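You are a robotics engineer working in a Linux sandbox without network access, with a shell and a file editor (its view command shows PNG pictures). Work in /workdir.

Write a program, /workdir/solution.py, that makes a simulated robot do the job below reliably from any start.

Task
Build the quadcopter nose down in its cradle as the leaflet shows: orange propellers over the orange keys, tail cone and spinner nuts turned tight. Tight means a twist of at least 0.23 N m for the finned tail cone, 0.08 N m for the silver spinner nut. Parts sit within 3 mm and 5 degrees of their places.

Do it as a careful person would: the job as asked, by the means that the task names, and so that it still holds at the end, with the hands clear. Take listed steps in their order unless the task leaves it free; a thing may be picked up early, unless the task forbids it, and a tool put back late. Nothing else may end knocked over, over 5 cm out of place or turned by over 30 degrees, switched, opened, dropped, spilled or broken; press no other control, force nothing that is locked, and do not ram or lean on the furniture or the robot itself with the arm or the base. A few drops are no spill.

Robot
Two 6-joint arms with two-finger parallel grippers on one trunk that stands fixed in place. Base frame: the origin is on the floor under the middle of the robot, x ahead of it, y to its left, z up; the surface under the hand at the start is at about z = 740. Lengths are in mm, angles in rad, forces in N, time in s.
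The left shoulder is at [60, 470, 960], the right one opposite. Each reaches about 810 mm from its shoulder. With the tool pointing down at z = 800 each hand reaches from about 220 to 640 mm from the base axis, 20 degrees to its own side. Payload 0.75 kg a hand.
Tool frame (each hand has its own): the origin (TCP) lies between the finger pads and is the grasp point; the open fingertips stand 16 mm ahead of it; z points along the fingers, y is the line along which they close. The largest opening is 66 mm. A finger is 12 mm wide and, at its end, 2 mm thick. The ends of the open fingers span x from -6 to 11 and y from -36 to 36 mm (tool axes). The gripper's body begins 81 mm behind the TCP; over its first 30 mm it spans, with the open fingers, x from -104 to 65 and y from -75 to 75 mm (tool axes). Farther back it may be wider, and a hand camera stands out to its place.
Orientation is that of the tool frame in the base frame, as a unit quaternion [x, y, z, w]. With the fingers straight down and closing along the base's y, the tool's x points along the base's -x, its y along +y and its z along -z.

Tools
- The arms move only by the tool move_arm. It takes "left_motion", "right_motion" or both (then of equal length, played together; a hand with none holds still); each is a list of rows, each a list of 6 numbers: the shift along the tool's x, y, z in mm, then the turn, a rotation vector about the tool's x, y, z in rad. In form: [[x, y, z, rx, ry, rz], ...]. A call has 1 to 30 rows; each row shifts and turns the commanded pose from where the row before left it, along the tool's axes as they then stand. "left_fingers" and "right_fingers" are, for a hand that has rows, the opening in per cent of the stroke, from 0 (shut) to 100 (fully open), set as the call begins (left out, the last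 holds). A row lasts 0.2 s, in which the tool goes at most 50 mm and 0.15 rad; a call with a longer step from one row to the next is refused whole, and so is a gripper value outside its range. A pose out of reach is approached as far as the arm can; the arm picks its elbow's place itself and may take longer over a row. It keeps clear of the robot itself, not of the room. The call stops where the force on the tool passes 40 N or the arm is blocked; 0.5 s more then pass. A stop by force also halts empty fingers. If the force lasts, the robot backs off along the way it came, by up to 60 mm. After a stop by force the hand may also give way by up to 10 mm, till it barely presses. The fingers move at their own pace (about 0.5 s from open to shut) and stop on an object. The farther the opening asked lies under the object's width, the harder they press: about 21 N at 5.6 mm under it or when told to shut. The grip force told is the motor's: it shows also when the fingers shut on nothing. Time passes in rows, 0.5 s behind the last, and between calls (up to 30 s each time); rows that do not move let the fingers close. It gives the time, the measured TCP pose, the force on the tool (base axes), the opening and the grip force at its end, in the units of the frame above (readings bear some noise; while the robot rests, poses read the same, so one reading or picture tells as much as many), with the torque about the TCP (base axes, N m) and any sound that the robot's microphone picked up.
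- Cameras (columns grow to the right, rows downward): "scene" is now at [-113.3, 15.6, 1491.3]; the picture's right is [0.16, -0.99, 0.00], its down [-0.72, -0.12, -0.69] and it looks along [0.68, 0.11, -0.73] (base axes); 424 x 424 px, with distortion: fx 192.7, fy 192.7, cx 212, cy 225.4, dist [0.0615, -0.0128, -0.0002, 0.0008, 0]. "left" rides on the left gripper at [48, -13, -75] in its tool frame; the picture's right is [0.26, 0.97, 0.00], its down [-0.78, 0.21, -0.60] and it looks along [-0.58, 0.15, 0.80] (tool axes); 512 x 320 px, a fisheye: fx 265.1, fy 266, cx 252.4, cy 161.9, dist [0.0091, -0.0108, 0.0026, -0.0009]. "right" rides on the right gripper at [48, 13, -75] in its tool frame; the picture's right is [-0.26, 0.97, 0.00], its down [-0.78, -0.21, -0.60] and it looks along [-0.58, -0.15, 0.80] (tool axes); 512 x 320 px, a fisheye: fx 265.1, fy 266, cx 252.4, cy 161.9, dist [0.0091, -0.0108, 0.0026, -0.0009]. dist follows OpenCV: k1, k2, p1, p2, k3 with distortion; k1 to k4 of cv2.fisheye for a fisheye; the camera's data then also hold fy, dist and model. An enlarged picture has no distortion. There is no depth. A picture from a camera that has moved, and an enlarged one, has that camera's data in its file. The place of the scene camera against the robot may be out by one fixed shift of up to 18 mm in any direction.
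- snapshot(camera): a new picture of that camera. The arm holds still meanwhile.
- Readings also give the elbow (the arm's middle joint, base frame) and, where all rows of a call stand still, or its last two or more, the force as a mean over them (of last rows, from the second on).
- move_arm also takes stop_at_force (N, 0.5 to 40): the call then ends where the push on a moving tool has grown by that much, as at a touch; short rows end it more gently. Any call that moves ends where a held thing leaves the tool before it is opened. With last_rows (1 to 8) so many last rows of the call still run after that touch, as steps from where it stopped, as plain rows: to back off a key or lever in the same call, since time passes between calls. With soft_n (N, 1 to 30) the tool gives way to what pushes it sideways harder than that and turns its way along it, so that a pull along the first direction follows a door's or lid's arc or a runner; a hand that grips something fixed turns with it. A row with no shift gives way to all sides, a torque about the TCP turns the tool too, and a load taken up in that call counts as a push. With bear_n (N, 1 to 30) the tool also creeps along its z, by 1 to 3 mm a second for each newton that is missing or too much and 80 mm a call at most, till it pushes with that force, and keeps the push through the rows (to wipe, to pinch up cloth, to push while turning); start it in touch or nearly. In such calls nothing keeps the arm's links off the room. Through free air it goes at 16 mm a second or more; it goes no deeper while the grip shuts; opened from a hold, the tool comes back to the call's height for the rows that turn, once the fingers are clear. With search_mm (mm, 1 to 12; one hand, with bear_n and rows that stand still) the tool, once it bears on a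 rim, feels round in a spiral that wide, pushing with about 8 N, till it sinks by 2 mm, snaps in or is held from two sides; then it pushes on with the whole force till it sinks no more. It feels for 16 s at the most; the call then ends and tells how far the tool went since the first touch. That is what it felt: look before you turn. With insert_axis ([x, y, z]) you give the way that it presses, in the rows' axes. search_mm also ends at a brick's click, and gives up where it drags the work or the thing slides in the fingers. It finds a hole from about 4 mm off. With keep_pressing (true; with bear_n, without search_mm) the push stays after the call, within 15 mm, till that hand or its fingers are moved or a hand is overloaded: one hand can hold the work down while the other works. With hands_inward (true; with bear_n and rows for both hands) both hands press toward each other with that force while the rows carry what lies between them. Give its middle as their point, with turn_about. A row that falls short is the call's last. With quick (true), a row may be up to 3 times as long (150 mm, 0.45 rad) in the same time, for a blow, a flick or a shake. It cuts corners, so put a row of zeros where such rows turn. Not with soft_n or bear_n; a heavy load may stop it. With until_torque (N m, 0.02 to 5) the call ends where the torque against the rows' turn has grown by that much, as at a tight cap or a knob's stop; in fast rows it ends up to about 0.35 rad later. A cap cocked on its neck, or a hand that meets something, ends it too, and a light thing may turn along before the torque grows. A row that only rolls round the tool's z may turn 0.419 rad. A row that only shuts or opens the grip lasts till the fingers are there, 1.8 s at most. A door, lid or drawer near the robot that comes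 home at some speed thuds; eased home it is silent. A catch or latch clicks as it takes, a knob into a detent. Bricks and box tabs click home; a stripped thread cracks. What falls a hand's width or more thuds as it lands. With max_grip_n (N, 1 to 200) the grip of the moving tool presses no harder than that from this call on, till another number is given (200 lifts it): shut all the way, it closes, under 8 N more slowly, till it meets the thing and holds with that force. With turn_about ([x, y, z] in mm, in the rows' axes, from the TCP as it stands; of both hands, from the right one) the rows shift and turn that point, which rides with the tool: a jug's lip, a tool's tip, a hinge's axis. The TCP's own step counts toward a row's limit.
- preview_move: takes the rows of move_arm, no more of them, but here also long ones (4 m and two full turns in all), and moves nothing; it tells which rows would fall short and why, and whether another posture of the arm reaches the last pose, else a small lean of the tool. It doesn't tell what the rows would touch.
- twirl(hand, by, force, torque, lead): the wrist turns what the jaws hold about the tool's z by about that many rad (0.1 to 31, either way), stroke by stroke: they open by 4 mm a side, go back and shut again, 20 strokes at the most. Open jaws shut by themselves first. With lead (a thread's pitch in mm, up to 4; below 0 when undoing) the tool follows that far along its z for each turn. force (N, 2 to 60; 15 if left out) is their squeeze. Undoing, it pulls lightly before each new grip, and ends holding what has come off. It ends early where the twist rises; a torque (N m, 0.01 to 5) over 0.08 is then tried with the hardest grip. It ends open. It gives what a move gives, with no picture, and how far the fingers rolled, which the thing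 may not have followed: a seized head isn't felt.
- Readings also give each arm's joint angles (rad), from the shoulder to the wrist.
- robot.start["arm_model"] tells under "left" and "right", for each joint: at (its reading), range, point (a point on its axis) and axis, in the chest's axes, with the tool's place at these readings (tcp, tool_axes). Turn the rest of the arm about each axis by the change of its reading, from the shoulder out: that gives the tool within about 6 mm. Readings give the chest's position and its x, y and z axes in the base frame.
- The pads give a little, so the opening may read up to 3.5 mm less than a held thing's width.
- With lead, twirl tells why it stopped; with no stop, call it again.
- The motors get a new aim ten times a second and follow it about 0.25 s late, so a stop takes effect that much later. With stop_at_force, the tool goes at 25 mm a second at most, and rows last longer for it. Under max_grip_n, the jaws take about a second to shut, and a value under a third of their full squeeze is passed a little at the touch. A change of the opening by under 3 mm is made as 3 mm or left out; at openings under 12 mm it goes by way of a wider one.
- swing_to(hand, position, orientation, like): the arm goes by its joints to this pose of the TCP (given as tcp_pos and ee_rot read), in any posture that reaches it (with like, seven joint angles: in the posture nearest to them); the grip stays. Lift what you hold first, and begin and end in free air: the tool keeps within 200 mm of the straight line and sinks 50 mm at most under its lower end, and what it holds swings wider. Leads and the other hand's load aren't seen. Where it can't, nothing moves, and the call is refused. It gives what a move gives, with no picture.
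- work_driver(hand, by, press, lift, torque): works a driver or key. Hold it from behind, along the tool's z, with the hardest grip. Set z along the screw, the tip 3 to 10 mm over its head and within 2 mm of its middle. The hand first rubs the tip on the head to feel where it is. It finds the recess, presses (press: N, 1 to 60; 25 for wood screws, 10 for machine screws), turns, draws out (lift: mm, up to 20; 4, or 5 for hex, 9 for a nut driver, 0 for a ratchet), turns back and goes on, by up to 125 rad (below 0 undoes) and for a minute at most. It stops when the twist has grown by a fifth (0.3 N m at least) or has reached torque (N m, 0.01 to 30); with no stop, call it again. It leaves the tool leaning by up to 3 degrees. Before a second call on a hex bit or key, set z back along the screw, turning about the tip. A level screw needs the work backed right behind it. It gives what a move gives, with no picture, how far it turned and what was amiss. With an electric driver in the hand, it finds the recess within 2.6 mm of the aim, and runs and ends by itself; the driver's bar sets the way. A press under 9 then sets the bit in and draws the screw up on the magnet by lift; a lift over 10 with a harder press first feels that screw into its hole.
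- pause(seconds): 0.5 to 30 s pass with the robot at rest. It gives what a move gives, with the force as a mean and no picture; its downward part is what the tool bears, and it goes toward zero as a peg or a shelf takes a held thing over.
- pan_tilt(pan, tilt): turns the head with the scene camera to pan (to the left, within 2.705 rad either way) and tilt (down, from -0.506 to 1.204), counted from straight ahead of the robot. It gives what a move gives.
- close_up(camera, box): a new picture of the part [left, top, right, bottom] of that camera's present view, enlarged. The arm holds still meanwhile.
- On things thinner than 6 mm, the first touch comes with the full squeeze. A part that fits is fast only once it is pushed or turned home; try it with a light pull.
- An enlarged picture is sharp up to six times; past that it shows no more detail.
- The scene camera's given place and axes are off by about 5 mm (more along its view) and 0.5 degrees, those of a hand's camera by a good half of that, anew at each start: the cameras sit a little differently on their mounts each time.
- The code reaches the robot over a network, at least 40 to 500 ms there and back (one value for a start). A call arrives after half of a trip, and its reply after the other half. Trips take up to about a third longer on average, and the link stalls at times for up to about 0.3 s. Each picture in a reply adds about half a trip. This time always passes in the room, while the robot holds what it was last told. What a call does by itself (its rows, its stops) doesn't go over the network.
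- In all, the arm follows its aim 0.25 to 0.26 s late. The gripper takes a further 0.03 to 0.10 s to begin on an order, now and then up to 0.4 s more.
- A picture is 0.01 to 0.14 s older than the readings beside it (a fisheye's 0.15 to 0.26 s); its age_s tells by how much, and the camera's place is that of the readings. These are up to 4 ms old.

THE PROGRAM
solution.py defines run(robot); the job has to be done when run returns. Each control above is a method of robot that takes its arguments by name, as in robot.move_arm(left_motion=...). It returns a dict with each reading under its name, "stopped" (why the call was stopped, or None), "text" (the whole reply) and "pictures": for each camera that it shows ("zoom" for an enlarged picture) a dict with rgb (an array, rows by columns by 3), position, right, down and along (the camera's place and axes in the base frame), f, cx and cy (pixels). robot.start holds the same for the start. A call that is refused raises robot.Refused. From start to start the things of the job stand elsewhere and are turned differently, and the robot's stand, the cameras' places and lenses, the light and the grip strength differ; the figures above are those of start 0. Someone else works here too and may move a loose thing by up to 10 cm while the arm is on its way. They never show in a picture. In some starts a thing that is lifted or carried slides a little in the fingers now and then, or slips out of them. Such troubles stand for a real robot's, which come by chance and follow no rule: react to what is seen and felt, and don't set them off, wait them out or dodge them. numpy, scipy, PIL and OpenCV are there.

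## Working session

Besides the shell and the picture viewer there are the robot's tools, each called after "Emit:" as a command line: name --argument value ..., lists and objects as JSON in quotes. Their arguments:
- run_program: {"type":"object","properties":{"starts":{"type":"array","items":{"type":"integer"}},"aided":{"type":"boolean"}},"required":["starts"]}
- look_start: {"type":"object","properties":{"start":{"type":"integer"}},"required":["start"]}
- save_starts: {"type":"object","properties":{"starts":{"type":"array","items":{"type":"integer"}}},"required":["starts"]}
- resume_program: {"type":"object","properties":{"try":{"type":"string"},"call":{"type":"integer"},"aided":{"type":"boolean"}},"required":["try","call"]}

Start 0 reads:
time: 0.0
left_tcp_pos: [325.5, 138.7, 997.3]
left_ee_rot: [0.002, 1.0, 0.009, -0.006]
left_ft_force: [-0.3, -0.6, 0.3]
left_wrist_torque: [0.0, -0.03, -0.01]
left_grip_width: 66.0
left_gripper_force: 0.1
left_joint angles: [0.895, 0.248, 0.0, 1.454, 0.0, 1.463, 0.892]
left_elbow: [142.0, 367.0, 1236.0]
right_tcp_pos: [328.0, -130.9, 997.7]
right_ee_rot: [-0.002, 1.0, -0.009, -0.005]
right_ft_force: [-0.1, 0.0, 0.2]
right_wrist_torque: [0.02, 0.0, 0.01]
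right_grip_width: 66.0
right_gripper_force: 0.1
right_joint angles: [0.902, 0.274, 0.0, 1.414, -0.002, 1.473, 0.899]
right_elbow: [146.1, -361.0, 1232.8]
chest position: [0.0, 0.1, 960.1]
chest axes: [[1.0, -0.0004, 0.0], [0.0004, 1.0, 0.0], [0.0, 0.0, 1.0]]
head pan, tilt: [0.164, 0.812]
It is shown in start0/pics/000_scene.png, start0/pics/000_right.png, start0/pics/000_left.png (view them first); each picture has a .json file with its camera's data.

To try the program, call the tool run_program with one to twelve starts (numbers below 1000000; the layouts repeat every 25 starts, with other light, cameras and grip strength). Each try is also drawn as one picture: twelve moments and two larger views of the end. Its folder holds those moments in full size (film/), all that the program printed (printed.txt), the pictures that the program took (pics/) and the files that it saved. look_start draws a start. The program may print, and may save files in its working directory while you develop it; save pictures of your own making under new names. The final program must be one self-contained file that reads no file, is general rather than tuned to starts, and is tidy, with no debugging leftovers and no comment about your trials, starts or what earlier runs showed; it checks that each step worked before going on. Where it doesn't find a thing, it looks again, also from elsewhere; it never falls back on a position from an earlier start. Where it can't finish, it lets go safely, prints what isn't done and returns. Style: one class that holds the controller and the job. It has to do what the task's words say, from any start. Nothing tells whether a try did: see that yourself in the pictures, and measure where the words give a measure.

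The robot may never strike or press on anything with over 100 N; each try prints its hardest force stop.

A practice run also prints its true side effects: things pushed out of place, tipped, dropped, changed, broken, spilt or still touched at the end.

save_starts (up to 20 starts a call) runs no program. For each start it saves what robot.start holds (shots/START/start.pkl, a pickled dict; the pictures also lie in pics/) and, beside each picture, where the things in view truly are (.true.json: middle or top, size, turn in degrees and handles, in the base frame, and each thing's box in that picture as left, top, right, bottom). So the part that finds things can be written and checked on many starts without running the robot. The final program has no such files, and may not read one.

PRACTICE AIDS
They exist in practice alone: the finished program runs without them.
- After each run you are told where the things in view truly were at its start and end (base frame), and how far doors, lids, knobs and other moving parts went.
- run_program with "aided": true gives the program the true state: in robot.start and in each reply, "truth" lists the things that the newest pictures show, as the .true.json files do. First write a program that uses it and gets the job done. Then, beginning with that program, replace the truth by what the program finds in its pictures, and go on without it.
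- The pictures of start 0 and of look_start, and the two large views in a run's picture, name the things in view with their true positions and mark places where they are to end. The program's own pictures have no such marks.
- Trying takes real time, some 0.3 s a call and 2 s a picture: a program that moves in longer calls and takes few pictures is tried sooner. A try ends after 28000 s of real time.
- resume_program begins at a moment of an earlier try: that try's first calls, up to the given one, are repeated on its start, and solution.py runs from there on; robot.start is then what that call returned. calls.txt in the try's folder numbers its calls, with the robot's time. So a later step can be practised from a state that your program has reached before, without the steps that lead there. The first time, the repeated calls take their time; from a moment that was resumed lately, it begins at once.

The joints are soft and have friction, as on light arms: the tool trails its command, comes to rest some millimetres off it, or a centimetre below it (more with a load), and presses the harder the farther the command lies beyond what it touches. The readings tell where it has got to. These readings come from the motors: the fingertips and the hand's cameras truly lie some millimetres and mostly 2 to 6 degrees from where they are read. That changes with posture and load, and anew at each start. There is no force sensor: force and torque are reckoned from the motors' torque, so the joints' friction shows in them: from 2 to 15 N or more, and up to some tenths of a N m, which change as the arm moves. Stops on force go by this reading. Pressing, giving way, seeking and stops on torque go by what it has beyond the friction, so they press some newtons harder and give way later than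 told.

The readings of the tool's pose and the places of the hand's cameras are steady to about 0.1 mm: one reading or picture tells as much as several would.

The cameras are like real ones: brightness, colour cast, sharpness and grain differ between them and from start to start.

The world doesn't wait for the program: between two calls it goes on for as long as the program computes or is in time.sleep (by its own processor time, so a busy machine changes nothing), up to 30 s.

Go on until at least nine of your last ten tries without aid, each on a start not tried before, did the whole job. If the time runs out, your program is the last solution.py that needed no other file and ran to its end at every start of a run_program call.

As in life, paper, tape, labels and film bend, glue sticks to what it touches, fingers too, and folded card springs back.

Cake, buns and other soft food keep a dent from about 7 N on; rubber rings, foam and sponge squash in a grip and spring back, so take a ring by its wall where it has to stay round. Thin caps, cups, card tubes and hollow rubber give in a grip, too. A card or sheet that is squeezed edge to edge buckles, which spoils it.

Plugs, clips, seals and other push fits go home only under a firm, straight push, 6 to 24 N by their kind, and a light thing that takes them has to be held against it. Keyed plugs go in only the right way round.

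```bash
cd /workdir; ls -laR . | head -50; cat start0/pics/*.json; nproc; free -g; python3 -c "import cv2, numpy, scipy; print(cv2.__version__, numpy.__version__, scipy.__version__)"
```

```text
.:
total 16
drwxr-xr-x  4 agent agent 4096 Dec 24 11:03 .
drwxr-xr-x 22 root  root  4096 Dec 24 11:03 ..
drwxr-xr-x  2 agent agent 4096 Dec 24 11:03 pics
drwxr-xr-x  3 agent agent 4096 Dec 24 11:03 start0

./pics:
total 8
drwxr-xr-x 2 agent agent 4096 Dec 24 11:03 .
drwxr-xr-x 4 agent agent 4096 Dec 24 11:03 ..

./start0:
total 12
drwxr-xr-x 3 agent agent 4096 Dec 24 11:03 .
drwxr-xr-x 4 agent agent 4096 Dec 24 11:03 ..
drwxr-xr-x 2 agent agent 4096 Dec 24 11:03 pics

./start0/pics:
total 764
drwxr-xr-x 2 agent agent   4096 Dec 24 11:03 .
drwxr-xr-x 3 agent agent   4096 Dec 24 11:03 ..
-rw-r--r-- 1 agent agent    273 Jan  1  1970 000_left.json
-rw-r--r-- 1 agent agent 246842 Jan  1  1970 000_left.png
-rw-r--r-- 1 agent agent    276 Jan  1  1970 000_right.json
-rw-r--r-- 1 agent agent 266345 Jan  1  1970 000_right.png
-rw-r--r-- 1 agent agent    275 Jan  1  1970 000_scene.json
-rw-r--r-- 1 agent agent 237802 Jan  1  1970 000_scene.png
{"position": [278.2, 124.6, 1072.1], "right": [-0.2529, 0.9673, 0.0208], "down": [0.7844, 0.1924, 0.5897], "along": [0.5663, 0.1654, -0.8074], "f": 265.1, "cx": 252.4, "cy": 161.9, "fy": 266.0, "dist": [0.0091, -0.0108, 0.0026, -0.0009], "model": "fisheye", "age_s": 0.179}{"position": [280.5, -116.3, 1072.4], "right": [0.2531, 0.9673, -0.0185], "down": [0.7831, -0.1936, 0.5909], "along": [0.5679, -0.1641, -0.8065], "f": 265.1, "cx": 252.4, "cy": 161.9, "fy": 266.0, "dist": [0.0091, -0.0108, 0.0026, -0.0009], "model": "fisheye", "age_s": 0.218}{"position": [-113.3, 15.6, 1491.3], "right": [0.1634, -0.9866, 0.0], "down": [-0.7158, -0.1186, -0.6882], "along":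 [0.6789, 0.1125, -0.7255], "f": 192.7, "cx": 212.0, "cy": 225.4, "fy": 192.7, "dist": [0.0615, -0.0128, -0.0002, 0.0008, 0], "model": "radial", "age_s": 0.045}2
               total        used        free      shared  buff/cache   available
Mem:               3           0           3           0           0           3
Swap:              0           0           0
4.12.0 2.3.5 1.16.1
```

View /workdir/start0/pics/000_scene.png

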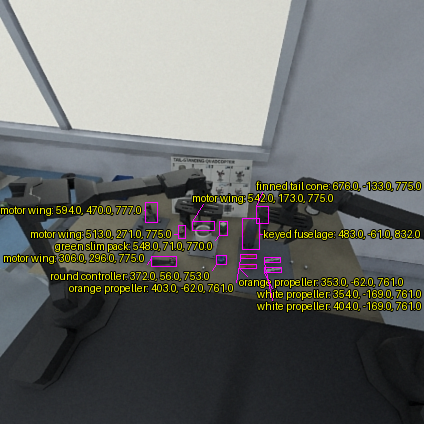

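View /workdir/start0/pics/000_right.png

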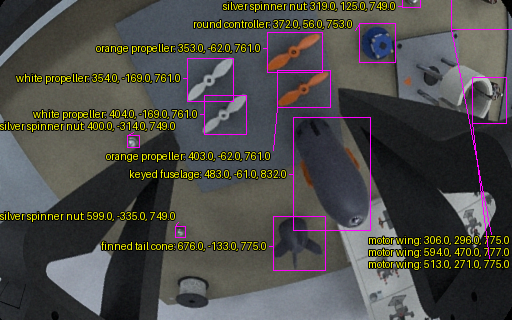

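View /workdir/start0/pics/000_left.png

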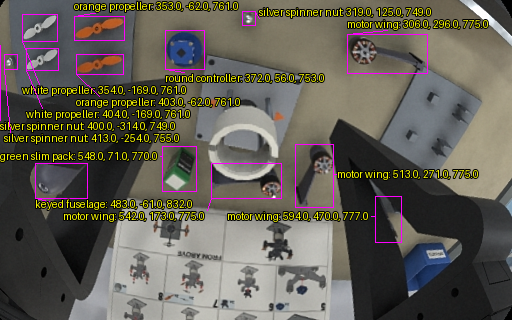

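Emit:
save_starts --starts '[0,1,2,3,4,5,6,7,8,9,10,11]'

```text
shots/0: start.pkl, pics/000_scene.true.json, pics/000_right.true.json, pics/000_left.true.json
shots/1: start.pkl, pics/000_scene.true.json, pics/000_right.true.json, pics/000_left.true.json
shots/2: start.pkl, pics/000_scene.true.json, pics/000_right.true.json, pics/000_left.true.json
shots/3: start.pkl, pics/000_scene.true.json, pics/000_right.true.json, pics/000_left.true.json
shots/4: start.pkl, pics/000_scene.true.json, pics/000_right.true.json, pics/000_left.true.json
shots/5: start.pkl, pics/000_scene.true.json, pics/000_right.true.json, pics/000_left.true.json
shots/6: start.pkl, pics/000_scene.true.json, pics/000_right.true.json, pics/000_left.true.json
shots/7: start.pkl, pics/000_scene.true.json, pics/000_right.true.json, pics/000_left.true.json
shots/8: start.pkl, pics/000_scene.true.json, pics/000_right.true.json, pics/000_left.true.json
shots/9: start.pkl, pics/000_scene.true.json, pics/000_right.true.json, pics/000_left.true.json
shots/10: start.pkl, pics/000_scene.true.json, pics/000_right.true.json, pics/000_left.true.json
shots/11: start.pkl, pics/000_scene.true.json, pics/000_right.true.json, pics/000_left.true.json
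```

```bash
cd /workdir; ls -R shots | head -30; cat shots/0/pics/*scene*.true.json; python3 -c "
import pickle
d=pickle.load(open('shots/0/start.pkl','rb'))
for k,v in d.items():
    if k=='pictures':
        for c,p in v.items(): print(c,{a:(b if a!='rgb' else b.shape) for a,b in p.items()})
    else: print(k,':',v)
"
```

```text
shots:
0
1
10
11
2
3
4
5
6
7
8
9

shots/0:
pics
start.pkl

shots/0/pics:
000_left.json
000_left.png
000_left.true.json
000_right.json
000_right.png
000_right.true.json
000_scene.json
000_scene.png
000_scene.true.json

shots/1:
{"time_s": 0.0, "things": [{"name": "keyed fuselage", "centre": [483.0, -61.0, 832.0], "size": [66.0, 56.0, 172.0], "yaw": -90.0, "tilt": 180, "foot_top_z": [746.0, 918.0], "box": [242, 218, 259, 249]}, {"name": "green slim pack", "centre": [548.0, 71.0, 770.0], "size": [30.0, 30.0, 61.0], "yaw": 57.0, "tilt": 0, "foot_top_z": [740.0, 801.0], "box": [219, 221, 227, 235]}, {"name": "round controller", "centre": [372.0, 56.0, 753.0], "size": [46.0, 46.0, 26.0], "yaw": -172.0, "tilt": 0, "foot_top_z": [740.0, 766.0], "box": [216, 255, 226, 264]}, {"name": "motor wing", "centre": [306.0, 296.0, 775.0], "size": [102.0, 29.0, 82.0], "yaw": -82.0, "tilt": 9, "foot_top_z": [726.0, 823.0], "box": [151, 256, 176, 266]}, {"name": "orange propeller", "centre": [353.0, -62.0, 761.0], "size": [76.0, 14.0, 7.0], "yaw": -70.0, "tilt": 0, "foot_top_z": [758.0, 765.0], "box": [239, 264, 256, 268]}, {"name": "motor wing", "centre": [594.0, 470.0, 777.0], "size": [102.0, 29.0, 82.0], "yaw": 45.0, "tilt": 13, "foot_top_z": [726.0, 828.0], "box": [145, 202, 157, 222]}, {"name": "white propeller", "centre": [354.0, -169.0, 761.0], "size": [76.0, 14.0, 7.0], "yaw": -70.0, "tilt": 0, "foot_top_z": [758.0, 765.0], "box": [264, 267, 281, 272]},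 {"name": "motor wing", "centre": [513.0, 271.0, 775.0], "size": [102.0, 29.0, 82.0], "yaw": -178.0, "tilt": 9, "foot_top_z": [726.0, 823.0], "box": [178, 225, 185, 238]}, {"name": "orange propeller", "centre": [403.0, -62.0, 761.0], "size": [76.0, 14.0, 7.0], "yaw": -70.0, "tilt": 0, "foot_top_z": [758.0, 765.0], "box": [240, 254, 256, 258]}, {"name": "motor wing", "centre": [542.0, 173.0, 775.0], "size": [102.0, 29.0, 82.0], "yaw": 101.0, "tilt": 9, "foot_top_z": [726.0, 823.0], "box": [192, 221, 214, 230]}, {"name": "white propeller", "centre": [404.0, -169.0, 761.0], "size": [76.0, 14.0, 7.0], "yaw": -70.0, "tilt": 0, "foot_top_z": [758.0, 765.0], "box": [264, 257, 280, 262]}, {"name": "finned tail cone", "centre": [676.0, -133.0, 775.0], "size": [88.0, 88.0, 70.0], "yaw": -110.0, "tilt": 0, "foot_top_z": [740.0, 810.0], "box": [256, 206, 268, 223]}, {"name": "silver spinner nut", "centre": [599.0, -335.0, 749.0], "size": [16.0, 16.0, 18.0], "yaw": -121.0, "tilt": 0, "foot_top_z": [740.0, 758.0]}, {"name": "silver spinner nut", "centre": [319.0, 125.0, 749.0], "size": [16.0, 16.0, 18.0], "yaw": -112.0, "tilt": 0, "foot_top_z": [740.0, 758.0]}, {"name": "silver spinner nut", "centre": [400.0, -314.0, 749.0], "size": [16.0, 16.0, 18.0], "yaw": 31.0, "tilt": 0, "foot_top_z": [740.0, 758.0]}, {"name": "silver spinner nut", "centre": [413.0, -254.0, 755.0], "size": [16.0, 16.0, 18.0], "yaw": -63.0, "tilt": 0, "foot_top_z": [746.0, 764.0]}]}stopped : None
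text : time: 0.0
left_tcp_pos: [325.5, 138.7, 997.3]
left_ee_rot: [0.002, 1.0, 0.009, -0.006]
left_ft_force: [-0.3, -0.6, 0.3]
left_wrist_torque: [0.0, -0.03, -0.01]
left_grip_width: 66.0
left_gripper_force: 0.1
left_joint angles: [0.895, 0.248, 0.0, 1.454, 0.0, 1.463, 0.892]
left_elbow: [142.0, 367.0, 1236.0]
right_tcp_pos: [328.0, -130.9, 997.7]
right_ee_rot: [-0.002, 1.0, -0.009, -0.005]
right_ft_force: [-0.1, 0.0, 0.2]
right_wrist_torque: [0.02, 0.0, 0.01]
right_grip_width: 66.0
right_gripper_force: 0.1
right_joint angles: [0.902, 0.274, 0.0, 1.414, -0.002, 1.473, 0.899]
right_elbow: [146.1, -361.0, 1232.8]
chest position: [0.0, 0.1, 960.1]
chest axes: [[1.0, -0.0004, 0.0], [0.0004, 1.0, 0.0], [0.0, 0.0, 1.0]]
head pan, tilt: [0.164, 0.812]
time : 0.0
left_tcp_pos : [325.5, 138.7, 997.3]
left_ee_rot : [0.002, 1.0, 0.009, -0.006]
left_ft_force : [-0.3, -0.6, 0.3]
left_wrist_torque : [0.0, -0.03, -0.01]
left_grip_width : 66.0
left_gripper_force : 0.1
left_joint angles : [0.895, 0.248, 0.0, 1.454, 0.0, 1.463, 0.892]
left_elbow : [142.0, 367.0, 1236.0]
right_tcp_pos : [328.0, -130.9, 997.7]
right_ee_rot : [-0.002, 1.0, -0.009, -0.005]
right_ft_force : [-0.1, 0.0, 0.2]
right_wrist_torque : [0.02, 0.0, 0.01]
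right_grip_width : 66.0
right_gripper_force : 0.1
right_joint angles : [0.902, 0.274, 0.0, 1.414, -0.002, 1.473, 0.899]
right_elbow : [146.1, -361.0, 1232.8]
chest position : [0.0, 0.1, 960.1]
chest axes : [[1.0, -0.0004, 0.0], [0.0004, 1.0, 0.0], [0.0, 0.0, 1.0]]
head pan, tilt : [0.164, 0.812]
scene {'position': array([-113.3,   15.6, 1491.3]), 'right': array([ 0.1634, -0.9866,  0.    ]), 'down': array([-0.7158, -0.1186, -0.6882]), 'along': array([ 0.6789,  0.1125, -0.7255]), 'f': 192.7, 'cx': 212.0, 'cy': 225.4, 'fy': 192.7, 'dist': array([ 0.0615, -0.0128, -0.0002,  0.0008,  0.    ]), 'model': 'radial', 'age_s': 0.045, 'rgb': (424, 424, 3)}
right {'position': array([ 280.5, -116.3, 1072.4]), 'right': array([ 0.2531,  0.9673, -0.0185]), 'down': array([ 0.7831, -0.1936,  0.5909]), 'along': array([ 0.5679, -0.1641, -0.8065]), 'f': 265.1, 'cx': 252.4, 'cy': 161.9, 'fy': 266.0, 'dist': array([ 0.0091, -0.0108,  0.0026, -0.0009]), 'model': 'fisheye', 'age_s': 0.218, 'rgb': (320, 512, 3)}
left {'position': array([ 278.2,  124.6, 1072.1]), 'right': array([-0.2529,  0.9673,  0.0208]), 'down': array([0.7844, 0.1924, 0.5897]), 'along': array([ 0.5663,  0.1654, -0.8074]), 'f': 265.1, 'cx': 252.4, 'cy': 161.9, 'fy': 266.0, 'dist': array([ 0.0091, -0.0108,  0.0026, -0.0009]), 'model': 'fisheye', 'age_s': 0.179, 'rgb': (320, 512, 3)}
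arm_model : {'left': {'at': [0.89553, 0.24784, 0.0, 1.45368, -0.00035, 1.46224, 0.89186], 'range': [[-3.05433, 3.05433], [-1.81514, 1.22173], [0.0, 0.0], [0.03491, 3.10669], [-3.05433, 3.05433], [-1.8326, 2.19911], [-3.05433, 3.05433]], 'point': [[60.0, 470.0, -48.0], [60.0, 470.0, 0.0], [60.0, 470.0, 0.0], [142.1, 367.5, 276.2], [266.0, 212.7, 250.2], [328.0, 135.3, 237.1], [326.6, 137.2, 132.4]], 'axis': [[0.0, 0.0, -1.0], [0.7805, 0.6251, 0.0], [0.0, 0.0, 0.0], [0.7805, 0.6251, 0.0], [-0.6198, 0.7739, 0.1304], [0.7806, 0.6251, 0.0004], [0.0136, -0.0176, 0.9998]], 'slides': [False, False, False, False, False, False, False], 'tcp': [325.4, 138.9, 37.4], 'tool_axes': [[-0.9999, 0.0029, 0.0129], [0.0031, 0.9998, 0.0176], [-0.0128, 0.0176, -0.9998]]}, 'right': {'at': [0.90303, 0.27454, 0.0, 1.41407, -0.0014, 1.47306, 0.89902], 'range': [[-3.05433, 3.05433], [-1.81514, 1.22173], [0.0, 0.0], [0.03491, 3.10669], [-3.05433, 3.05433], [-1.8326, 2.19911], [-3.05433, 3.05433]], 'point': [[60.0, -470.0, -48.1], [60.0, -470.0, 0.0], [60.0, -470.0, 0.0], [145.9, -361.1, 272.6], [268.9, -205.2, 249.1], [330.4, -127.2, 237.3], [329.2, -128.9, 132.6]], 'axis': [[0.0, 0.0, 1.0], [-0.7852, 0.6193, 0.0], [0.0, 0.0, 0.0], [-0.7852, 0.6193, 0.0], [0.615, 0.7797, -0.1176], [-0.7853, 0.6192, -0.0013], [-0.0114, -0.0166, -0.9998]], 'slides': [False, False, False, False, False, False, False], 'tcp': [328.2, -130.5, 37.6], 'tool_axes': [[-0.9999, -0.0032, 0.0107], [-0.0034, 0.9999, -0.0166], [-0.0107, -0.0166, -0.9998]]}}
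```

```bash
cd /workdir; cat > solution.py <<'E'
import numpy as np
def run(robot):
    r=robot.close_up(camera="scene", box=[160,145,270,225])
    print(r['text']); print(r.keys()); print({k:(v if k!='rgb' else v.shape) for k,v in r['pictures']['zoom'].items()})
    r=robot.close_up(camera="scene", box=[140,190,290,290])
    r=robot.close_up(camera="left", box=[100,190,360,320])
    r=robot.close_up(camera="left", box=[180,50,320,190])
    r=robot.close_up(camera="left", box=[340,10,440,90])
    r=robot.close_up(camera="left", box=[380,60,500,180])
    r=robot.close_up(camera="right", box=[270,100,390,240])
    print(dir(robot))
E
```

```text
(no output)
```

Emit:
run_program --starts '[0]' --aided true

```text
start 0: the program ran to its end; ended at 1 s after 7 calls; force stops 0; side effects: none; picture: runs/002_start0/film.png
truly, at the start (base frame, mm): keyed fuselage middle [483.0, -61.0, 832.0], turned -90.0 degrees; green slim pack middle [548.0, 71.0, 770.0], turned 57.0 degrees; round controller middle [372.0, 56.0, 753.0], turned -172.0 degrees; motor wing middle [306.0, 296.0, 775.0], turned -82.0 degrees; orange propeller middle [353.0, -62.0, 761.0], turned -70.0 degrees; motor wing middle [594.0, 470.0, 777.0], turned 45.0 degrees; white propeller middle [354.0, -169.0, 761.0], turned -70.0 degrees; motor wing middle [513.0, 271.0, 775.0], turned -178.0 degrees; orange propeller middle [403.0, -62.0, 761.0], turned -70.0 degrees; motor wing middle [542.0, 173.0, 775.0], turned 101.0 degrees; white propeller middle [404.0, -169.0, 761.0], turned -70.0 degrees; finned tail cone middle [676.0, -133.0, 775.0], turned -110.0 degrees; silver spinner nut middle [599.0, -335.0, 749.0], turned -121.0 degrees; silver spinner nut middle [319.0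, 125.0, 749.0], turned -112.0 degrees; silver spinner nut middle [400.0, -314.0, 749.0], turned 31.0 degrees; silver spinner nut middle [413.0, -254.0, 755.0], turned -63.0 degrees
truly, at the end (base frame, mm): keyed fuselage middle [483.0, -61.0, 832.0], turned -90.0 degrees; green slim pack middle [548.0, 71.0, 770.0], turned 57.0 degrees; round controller middle [372.0, 56.0, 753.0], turned -172.0 degrees; motor wing middle [306.0, 296.0, 775.0], turned -82.0 degrees; orange propeller middle [353.0, -62.0, 761.0], turned -70.0 degrees; motor wing middle [594.0, 470.0, 777.0], turned 45.0 degrees; white propeller middle [354.0, -169.0, 761.0], turned -70.0 degrees; motor wing middle [513.0, 271.0, 775.0], turned -178.0 degrees; orange propeller middle [403.0, -62.0, 761.0], turned -70.0 degrees; motor wing middle [542.0, 173.0, 775.0], turned 101.0 degrees; white propeller middle [404.0, -169.0, 761.0], turned -70.0 degrees; finned tail cone middle [676.0, -133.0, 775.0], turned -110.0 degrees; silver spinner nut middle [599.0, -335.0, 749.0], turned -121.0 degrees; silver spinner nut middle [319.0, 125.0, 749.0], turned -112.0 degrees; silver spinner nut middle [400.0, -314.0, 749.0], turned 31.0 degrees; silver spinner nut middle [413.0, -254.0, 755.0], turned -63.0 degrees
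3.87 times; it has an f, cx and cy of its own
dict_keys(['stopped', 'text', '3.87 times; it has an f, cx and cy of its own', 'truth', 'pictures'])
{'position': array([-113.3,   15.6, 1491.3]), 'right': array([ 0.1638, -0.9865,  0.    ]), 'down': array([-0.7157, -0.1189, -0.6882]), 'along': array([ 0.6789,  0.1127, -0.7255]), 'f': 746.2, 'cx': 200.6, 'cy': 366.6, 'age_s': 0.015, 'rgb': (424, 424, 3)}
['Refused', '__class__', '__delattr__', '__dict__', '__dir__', '__doc__', '__eq__', '__firstlineno__', '__format__', '__ge__', '__getattr__', '__getattribute__', '__getstate__', '__gt__', '__hash__', '__init__', '__init_subclass__', '__le__', '__lt__', '__module__', '__ne__', '__new__', '__reduce__', '__reduce_ex__', '__repr__', '__setattr__', '__sizeof__', '__static_attributes__', '__str__', '__subclasshook__', '__weakref__', '_answer', '_n', 'start']
```

```bash
cd /workdir; ls -R runs/002_start0; cat runs/002_start0/calls.txt
```

```text
runs/002_start0:
calls.txt
film
film.png
pics
printed.txt
solution.py

runs/002_start0/film:
00_0s.png
01_0s.png
02_0s.png
03_0s.png
04_0s.png
05_0s.png
06_1s.png
07_1s.png
08_1s.png
09_1s.png
10_1s.png
11_1s.png

runs/002_start0/pics:
000_left.json
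000_left.png
000_right.json
000_right.png
000_scene.json
000_scene.png
001_zoom.json
001_zoom.png
002_zoom.json
002_zoom.png
003_zoom.json
003_zoom.png
004_zoom.json
004_zoom.png
005_zoom.json
005_zoom.png
006_zoom.json
006_zoom.png
007_zoom.json
007_zoom.png
1 0.1 s close_up
2 0.2 s close_up
3 0.4 s close_up
4 0.6 s close_up
5 0.8 s close_up
6 0.9 s close_up
7 1.1 s close_up
```

View /workdir/runs/002_start0/film.png

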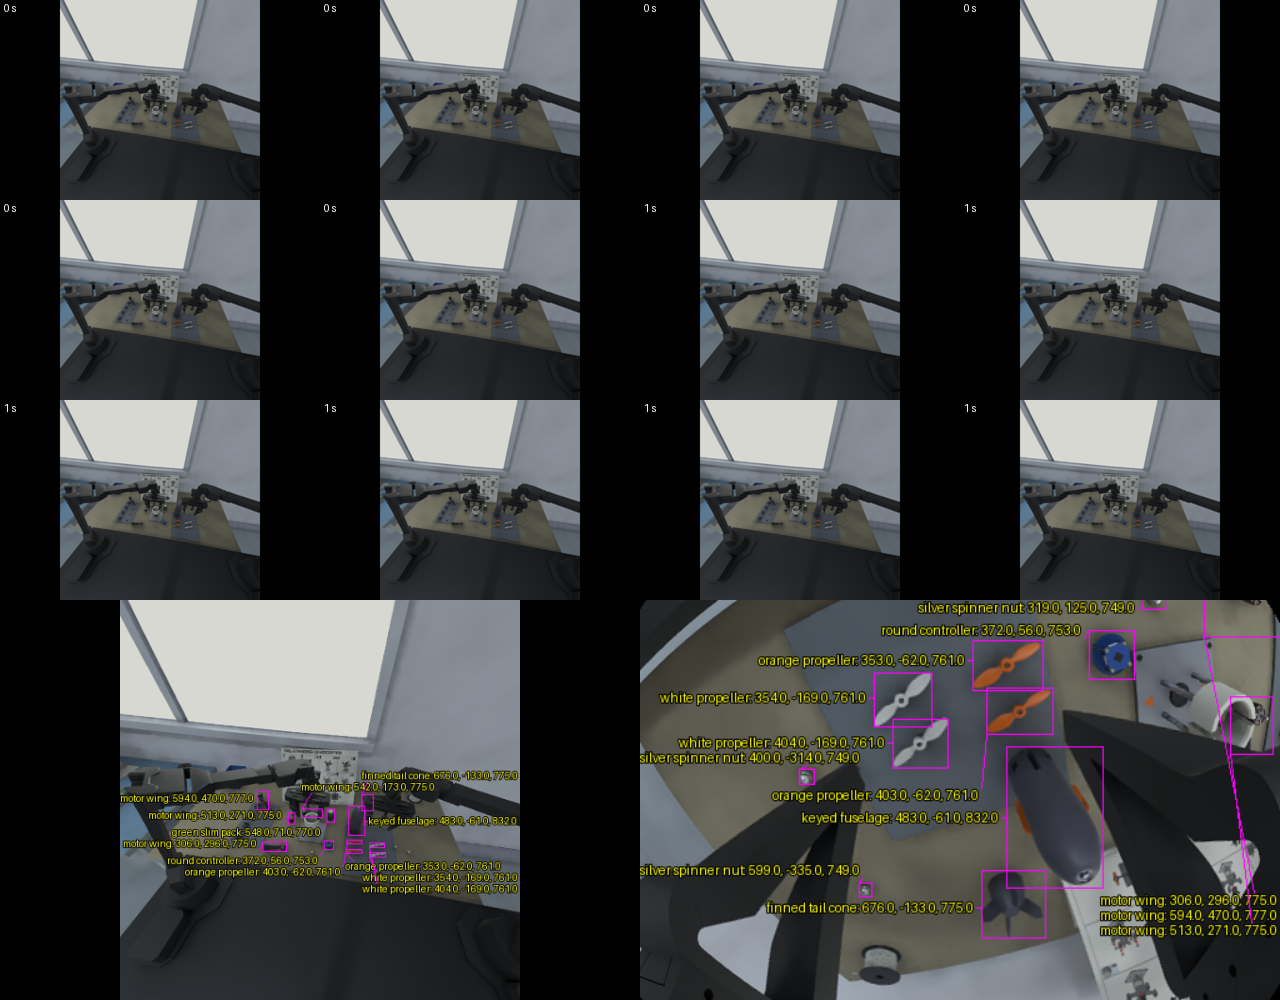

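```bash
cd /workdir; mkdir -p dev v; cat > dev/mont.py <<'E'
#!/usr/bin/env python3
import sys, cv2, numpy as np
def mont(ims, cols, scale=1.0, labels=None):
    ims=[cv2.resize(i,None,fx=scale,fy=scale,interpolation=cv2.INTER_CUBIC if scale>1 else cv2.INTER_AREA) if scale!=1 else i.copy() for i in ims]
    h=max(i.shape[0] for i in ims); w=max(i.shape[1] for i in ims)
    rows=(len(ims)+cols-1)//cols
    o=np.zeros((rows*h,cols*w,3),np.uint8)
    for k,i in enumerate(ims):
        if labels: cv2.putText(i,labels[k],(3,12),0,0.45,(0,255,255),1)
        o[k//cols*h:k//cols*h+i.shape[0],k%cols*w:k%cols*w+i.shape[1]]=i
    return o
if __name__=='__main__':
    out,cols,scale=sys.argv[1],int(sys.argv[2]),float(sys.argv[3])
    fs=sys.argv[4:]
    cv2.imwrite(out,mont([cv2.imread(f) for f in fs],cols,scale,[f.split('/')[-1][:-4] for f in fs]))
E
python3 dev/mont.py v/a.png 3 1 runs/002_start0/pics/00[1-7]_zoom.png
```

```text
(no output)
```

View /workdir/v/a.png

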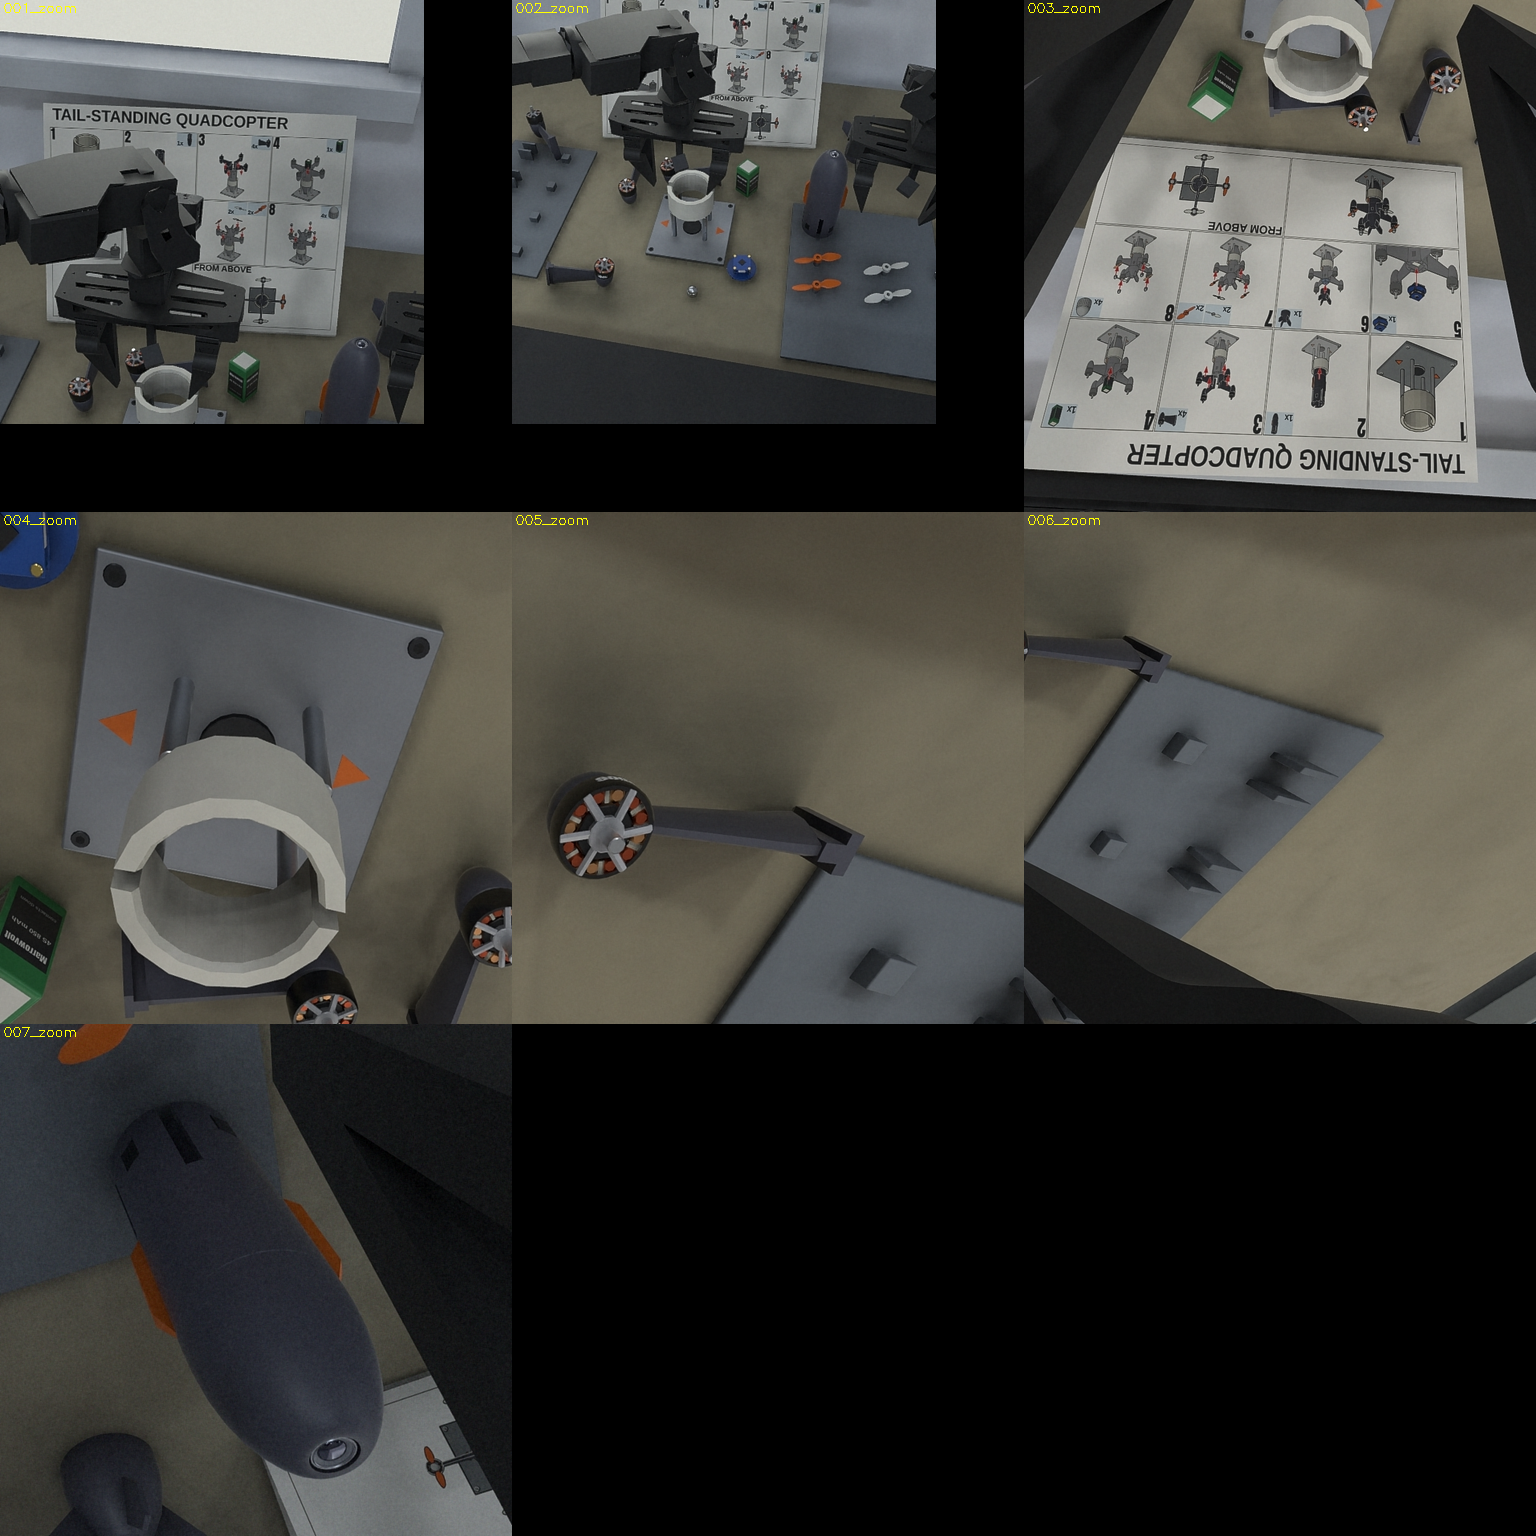

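```bash
cd /workdir; python3 - <<'E'
import cv2,sys,json
sys.path.insert(0,'dev')
from mont import mont
ims=[]
for s in range(12):
    i=cv2.imread(f'shots/{s}/pics/000_scene.png')
    ims.append(cv2.resize(i[140:310,100:330],None,fx=2,fy=2,interpolation=cv2.INTER_CUBIC))
cv2.imwrite('v/a.png',mont(ims,3,1,[str(s) for s in range(12)]))
for s in range(12):
    seen={}
    for c in ['scene','left','right']:
        for t in json.load(open(f'shots/{s}/pics/000_{c}.true.json'))['things']:
            seen[(t['name'],tuple(t['centre']))]=t
    print('---',s)
    print('; '.join(f"{k[0].split()[-1] if 'prop' not in k[0] else k[0][0]+'prop'} {[int(x) for x in k[1]]} y{int(t['yaw'])} t{t['tilt']}" for k,t in sorted(seen.items())))
    print({k[0]:t['size'] for k,t in seen.items()}) if s<3 else None
E
```

```text
--- 0
cone [676, -133, 775] y-110 t0; pack [548, 71, 770] y57 t0; fuselage [483, -61, 832] y-90 t180; wing [306, 296, 775] y-82 t9; wing [513, 271, 775] y-178 t9; wing [542, 173, 775] y101 t9; wing [594, 470, 777] y45 t13; oprop [353, -62, 761] y-70 t0; oprop [403, -62, 761] y-70 t0; controller [372, 56, 753] y-172 t0; nut [319, 125, 749] y-112 t0; nut [400, -314, 749] y31 t0; nut [413, -254, 755] y-63 t0; nut [599, -335, 749] y-121 t0; wprop [354, -169, 761] y-70 t0; wprop [404, -169, 761] y-70 t0
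{'keyed fuselage': [66.0, 56.0, 172.0], 'green slim pack': [30.0, 30.0, 61.0], 'round controller': [46.0, 46.0, 26.0], 'motor wing': [102.0, 29.0, 82.0], 'orange propeller': [76.0, 14.0, 7.0], 'white propeller': [76.0, 14.0, 7.0], 'finned tail cone': [88.0, 88.0, 70.0], 'silver spinner nut': [16.0, 16.0, 18.0]}
--- 1
cone [706, -463, 775] y178 t0; pack [383, -587, 770] y-148 t0; fuselage [568, -332, 832] y-94 t180; wing [331, -151, 775] y-20 t9; wing [367, 22, 775] y76 t9; wing [560, 165, 785] y141 t4; wing [678, 236, 775] y-164 t9; oprop [438, -324, 761] y-74 t0; oprop [488, -327, 761] y-74 t0; controller [580, -590, 753] y48 t0; nut [343, -291, 755] y-14 t0; nut [376, -232, 749] y-62 t0; nut [422, -238, 749] y122 t0; wprop [431, -430, 761] y-74 t0; wprop [481, -433, 761] y-74 t0; holder [421, 231, 755] y-95 t0
{'keyed fuselage': [66.0, 56.0, 172.0], 'green slim pack': [30.0, 30.0, 61.0], 'round controller': [46.0, 46.0, 26.0], 'motor wing': [102.0, 29.0, 82.0], 'orange propeller': [76.0, 14.0, 7.0], 'white propeller': [76.0, 14.0, 7.0], 'finned tail cone': [88.0, 88.0, 70.0], 'silver spinner nut': [16.0, 16.0, 18.0], 'wing holder': [170.0, 290.0, 30.0]}
--- 2
holder [400, -215, 752] y-92 t0; cone [567, -276, 778] y-124 t7; pack [592, -51, 770] y-77 t0; fuselage [503, -144, 832] y-92 t180; wing [353, 147, 775] y113 t9; wing [537, 399, 757] y-8 t77; wing [545, 264, 775] y8 t9; wing [597, 181, 775] y-24 t9; oprop [373, -140, 761] y-72 t0; oprop [423, -141, 761] y-72 t0; controller [322, 39, 753] y162 t0; nut [328, -311, 755] y-101 t0; nut [472, -67, 749] y-95 t0; nut [525, -7, 749] y-121 t0; wprop [369, -247, 761] y-72 t0; wprop [419, -248, 761] y-72 t0
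{'keyed fuselage': [66.0, 56.0, 172.0], 'green slim pack': [30.0, 30.0, 61.0], 'round controller': [46.0, 46.0, 26.0], 'motor wing': [102.0, 29.0, 82.0], 'orange propeller': [76.0, 14.0, 7.0], 'white propeller': [76.0, 14.0, 7.0], 'finned tail cone': [88.0, 88.0, 70.0], 'silver spinner nut': [16.0, 16.0, 18.0], 'craft parts holder': [240.0, 290.0, 24.0]}
--- 3
holder [466, -274, 752] y-89 t0; cone [629, -324, 779] y-118 t9; pack [487, -476, 770] y175 t0; fuselage [566, -198, 832] y-89 t180; wing [335, 9, 775] y-95 t9; wing [356, 328, 777] y-174 t13; wing [403, 152, 775] y15 t9; wing [546, 124, 775] y79 t9; oprop [436, -199, 761] y-69 t0; oprop [486, -198, 761] y-69 t0; controller [312, -363, 757] y75 t15; nut [335, -160, 755] y102 t0; nut [346, -113, 749] y167 t0; nut [417, 90, 749] y42 t0; wprop [437, -306, 761] y-69 t0; wprop [487, -305, 761] y-69 t0
--- 4
cone [488, -371, 781] y-44 t0; pack [671, -351, 770] y57 t0; fuselage [491, -246, 832] y-89 t180; wing [295, 300, 775] y87 t9; wing [348, 126, 775] y-14 t9; wing [473, 72, 778] y105 t14; wing [584, 242, 754] y-93 t87; oprop [361, -248, 761] y-69 t0; oprop [411, -247, 761] y-69 t0; controller [335, -457, 756] y-87 t15; nut [267, -187, 747] y-7 t90; nut [321, 5, 749] y16 t0; nut [389, -29, 749] y111 t0; nut [608, -156, 749] y19 t0; wprop [363, -355, 761] y-69 t0; wprop [413, -354, 761] y-69 t0
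--- 5
cone [523, -475, 779] y-171 t10; pack [312, -136, 770] y-167 t0; fuselage [501, -278, 832] y-92 t180; wing [267, 218, 757] y-96 t78; wing [424, 70, 775] y-129 t9; wing [459, 297, 756] y-39 t83; wing [613, 212, 775] y-73 t9; oprop [371, -273, 761] y-72 t0; oprop [421, -275, 761] y-72 t0; controller [253, -405, 759] y15 t0; nut [289, -564, 749] y-100 t0; nut [435, -500, 749] y177 t0; nut [574, -224, 749] y114 t0; nut [587, -142, 749] y-173 t0; wprop [367, -380, 761] y-72 t0; wprop [417, -382, 761] y-72 t0
--- 6
holder [510, -150, 752] y-90 t0; cone [654, -239, 781] y16 t0; pack [382, 135, 770] y96 t0; fuselage [610, -75, 832] y-90 t180; wing [365, 206, 775] y172 t9; wing [388, 350, 758] y-20 t85; wing [507, 523, 752] y-157 t85; wing [509, 326, 763] y144 t85; oprop [480, -75, 761] y-70 t0; oprop [530, -75, 761] y-70 t0; controller [504, -328, 753] y-84 t0; nut [429, 12, 749] y81 t0; nut [471, -268, 755] y-33 t0; wprop [480, -182, 761] y-70 t0; wprop [530, -182, 761] y-70 t0; holder [482, 351, 755] y-92 t0
--- 7
cone [541, -123, 775] y163 t0; pack [366, -508, 773] y50 t15; fuselage [510, -288, 832] y-89 t180; wing [293, 18, 775] y-140 t9; wing [431, 78, 775] y-149 t9; wing [442, 243, 758] y-17 t85; wing [535, 174, 777] y-86 t13; oprop [380, -291, 761] y-69 t0; oprop [430, -290, 761] y-69 t0; controller [392, -197, 753] y-161 t0; nut [261, -131, 749] y110 t0; nut [274, -315, 755] y-108 t0; nut [295, -385, 755] y-150 t0; nut [443, -547, 749] y51 t0; wprop [383, -398, 761] y-69 t0; wprop [433, -397, 761] y-69 t0
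--- 8
cone [549, -198, 781] y-144 t0; pack [634, 53, 770] y-6 t0; fuselage [501, -79, 832] y-84 t180; wing [368, 331, 777] y-50 t13; wing [486, 421, 787] y-95 t0; wing [610, 267, 775] y54 t9; wing [706, 424, 775] y140 t9; oprop [372, -93, 761] y-64 t0; oprop [422, -87, 761] y-64 t0; controller [416, -433, 753] y-176 t0; nut [284, -65, 755] y10 t0; nut [334, -175, 755] y155 t0; nut [384, 52, 749] y-153 t0; nut [586, -408, 749] y22 t0; wprop [384, -199, 761] y-64 t0; wprop [433, -194, 761] y-64 t0
--- 9
holder [459, -180, 752] y-88 t0; cone [575, -312, 779] y19 t9; pack [357, -250, 776] y161 t0; fuselage [557, -102, 832] y-88 t180; wing [376, 357, 754] y-109 t87; wing [405, 266, 775] y76 t9; wing [592, 293, 775] y-170 t9; wing [650, 377, 752] y-55 t85; oprop [427, -106, 761] y-68 t0; oprop [477, -104, 761] y-68 t0; controller [549, -191, 759] y83 t0; nut [288, 61, 749] y-107 t0; nut [469, 111, 757] y-178 t0; nut [646, 110, 749] y-97 t0; wprop [430, -213, 761] y-68 t0; wprop [480, -211, 761] y-68 t0
--- 10
holder [410, -50, 752] y-90 t0; cone [293, 158, 775] y-131 t0; pack [303, 51, 776] y159 t0; fuselage [510, 25, 832] y-90 t180; wing [330, 415, 775] y118 t9; wing [394, 575, 758] y-148 t85; wing [540, 430, 775] y-8 t9; wing [546, 336, 775] y-11 t9; oprop [380, 25, 761] y-70 t0; oprop [430, 25, 761] y-70 t0; controller [390, -221, 753] y-62 t0; nut [381, 139, 749] y101 t0; nut [482, -37, 755] y-138 t0; wprop [380, -82, 761] y-70 t0; wprop [430, -82, 761] y-70 t0; holder [438, 586, 755] y-71 t0
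--- 11
holder [494, -180, 752] y-90 t0; cone [646, -312, 778] y72 t7; pack [342, 77, 770] y38 t0; fuselage [594, -106, 832] y-90 t180; wing [346, 339, 777] y-64 t13; wing [554, 495, 777] y56 t13; wing [561, 247, 775] y-2 t9; wing [580, 175, 775] y142 t9; oprop [464, -105, 761] y-70 t0; oprop [514, -105, 761] y-70 t0; controller [349, -10, 753] y-109 t0; nut [265, -343, 749] y-41 t0; nut [361, 220, 749] y-163 t0; nut [374, -383, 749] y38 t0; wprop [464, -212, 761] y-70 t0; wprop [514, -212, 761] y-70 t0
```

View /workdir/v/a.png

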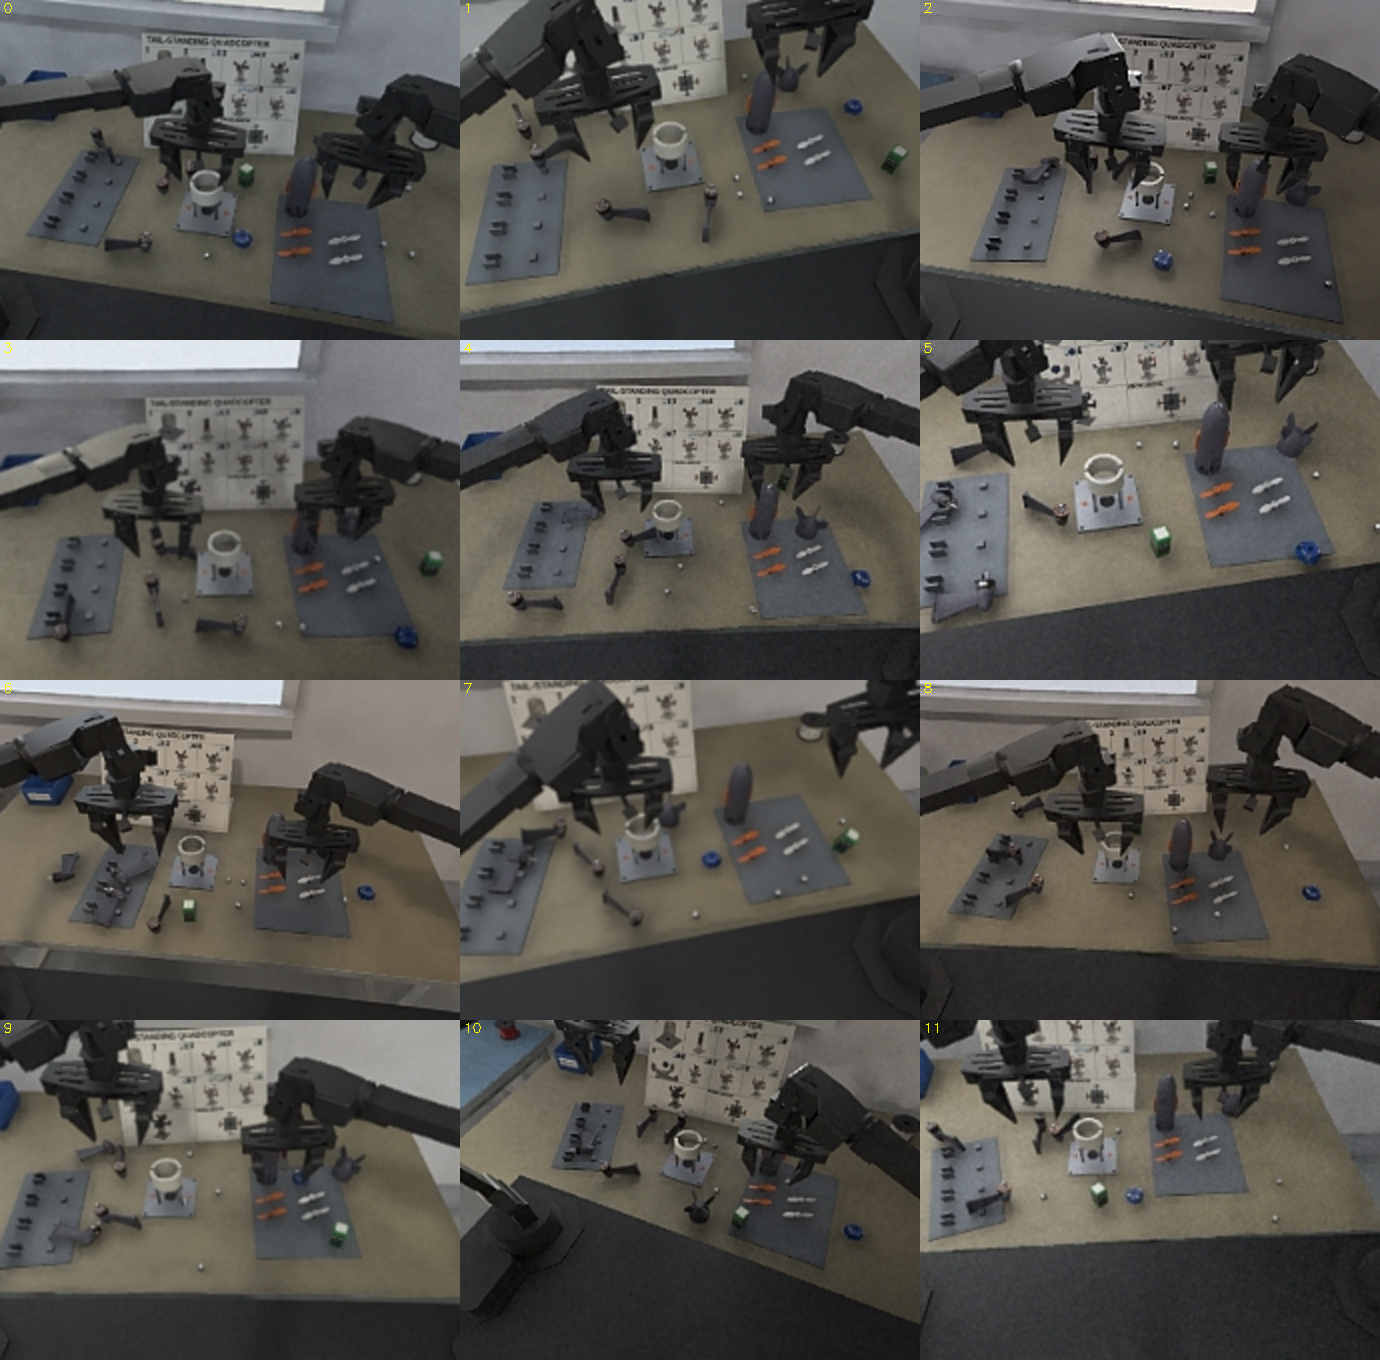

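```bash
cd /workdir; cat > solution.py <<'E'
import numpy as np, time, os, sys
from scipy.spatial.transform import Rotation as Rot
def run(robot):
    print(os.getcwd(), os.listdir('.'), os.cpu_count(), os.path.exists('/workdir/dev'), sys.version)
    t=time.time()
    r=robot.move_arm(left_motion=[[0,30,-10,0,0,0]]*8, right_motion=[[0,-20,-10,0,0,0]]*8)
    print('dt',time.time()-t); print(r['text']); print(r.keys(), r['pictures'].keys())
    t=time.time()
    r=robot.move_arm(left_motion=[[0,0,0,0,0,0]]*2)
    print('dt',time.time()-t); print(r['text'])
    t=time.time()
    r=robot.pause(seconds=1)
    print('dt',time.time()-t); print(r['text'])
    t=time.time()
    r=robot.snapshot(camera='scene')
    print('dt',time.time()-t); print(r['text'])
    for j in range(2):
      for i in range(2):
        t=time.time()
        r=robot.close_up(camera="scene", box=[170+i*40,155+j*28,215+i*40,195+j*28])
        print('dt',time.time()-t); print(r['text'])
    for x in (120,165,210,255,300):
      for y in (215,260):
        t=time.time()
        r=robot.close_up(camera="scene", box=[x,y-10,x+50,y+40])
        print('dt',time.time()-t); print(r['text'])
    t=time.time()
    r=robot.preview_move(left_motion=[[0,300,0,0,0,0],[-500,0,0,0,0,0]])
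    print('dt',time.time()-t); print(r)
    t=time.time()
    r=robot.move_arm(left_motion=[[0,-30,10,0,0,0]]*8, right_motion=[[0,20,10,0,0,0]]*8)
    print('dt',time.time()-t); print(r['text'])
    for x in (110,170,230,290):
      for y in (200,255):
        r=robot.close_up(camera="left", box=[x,y,x+70,y+64])
E
```

```text
(no output)
```

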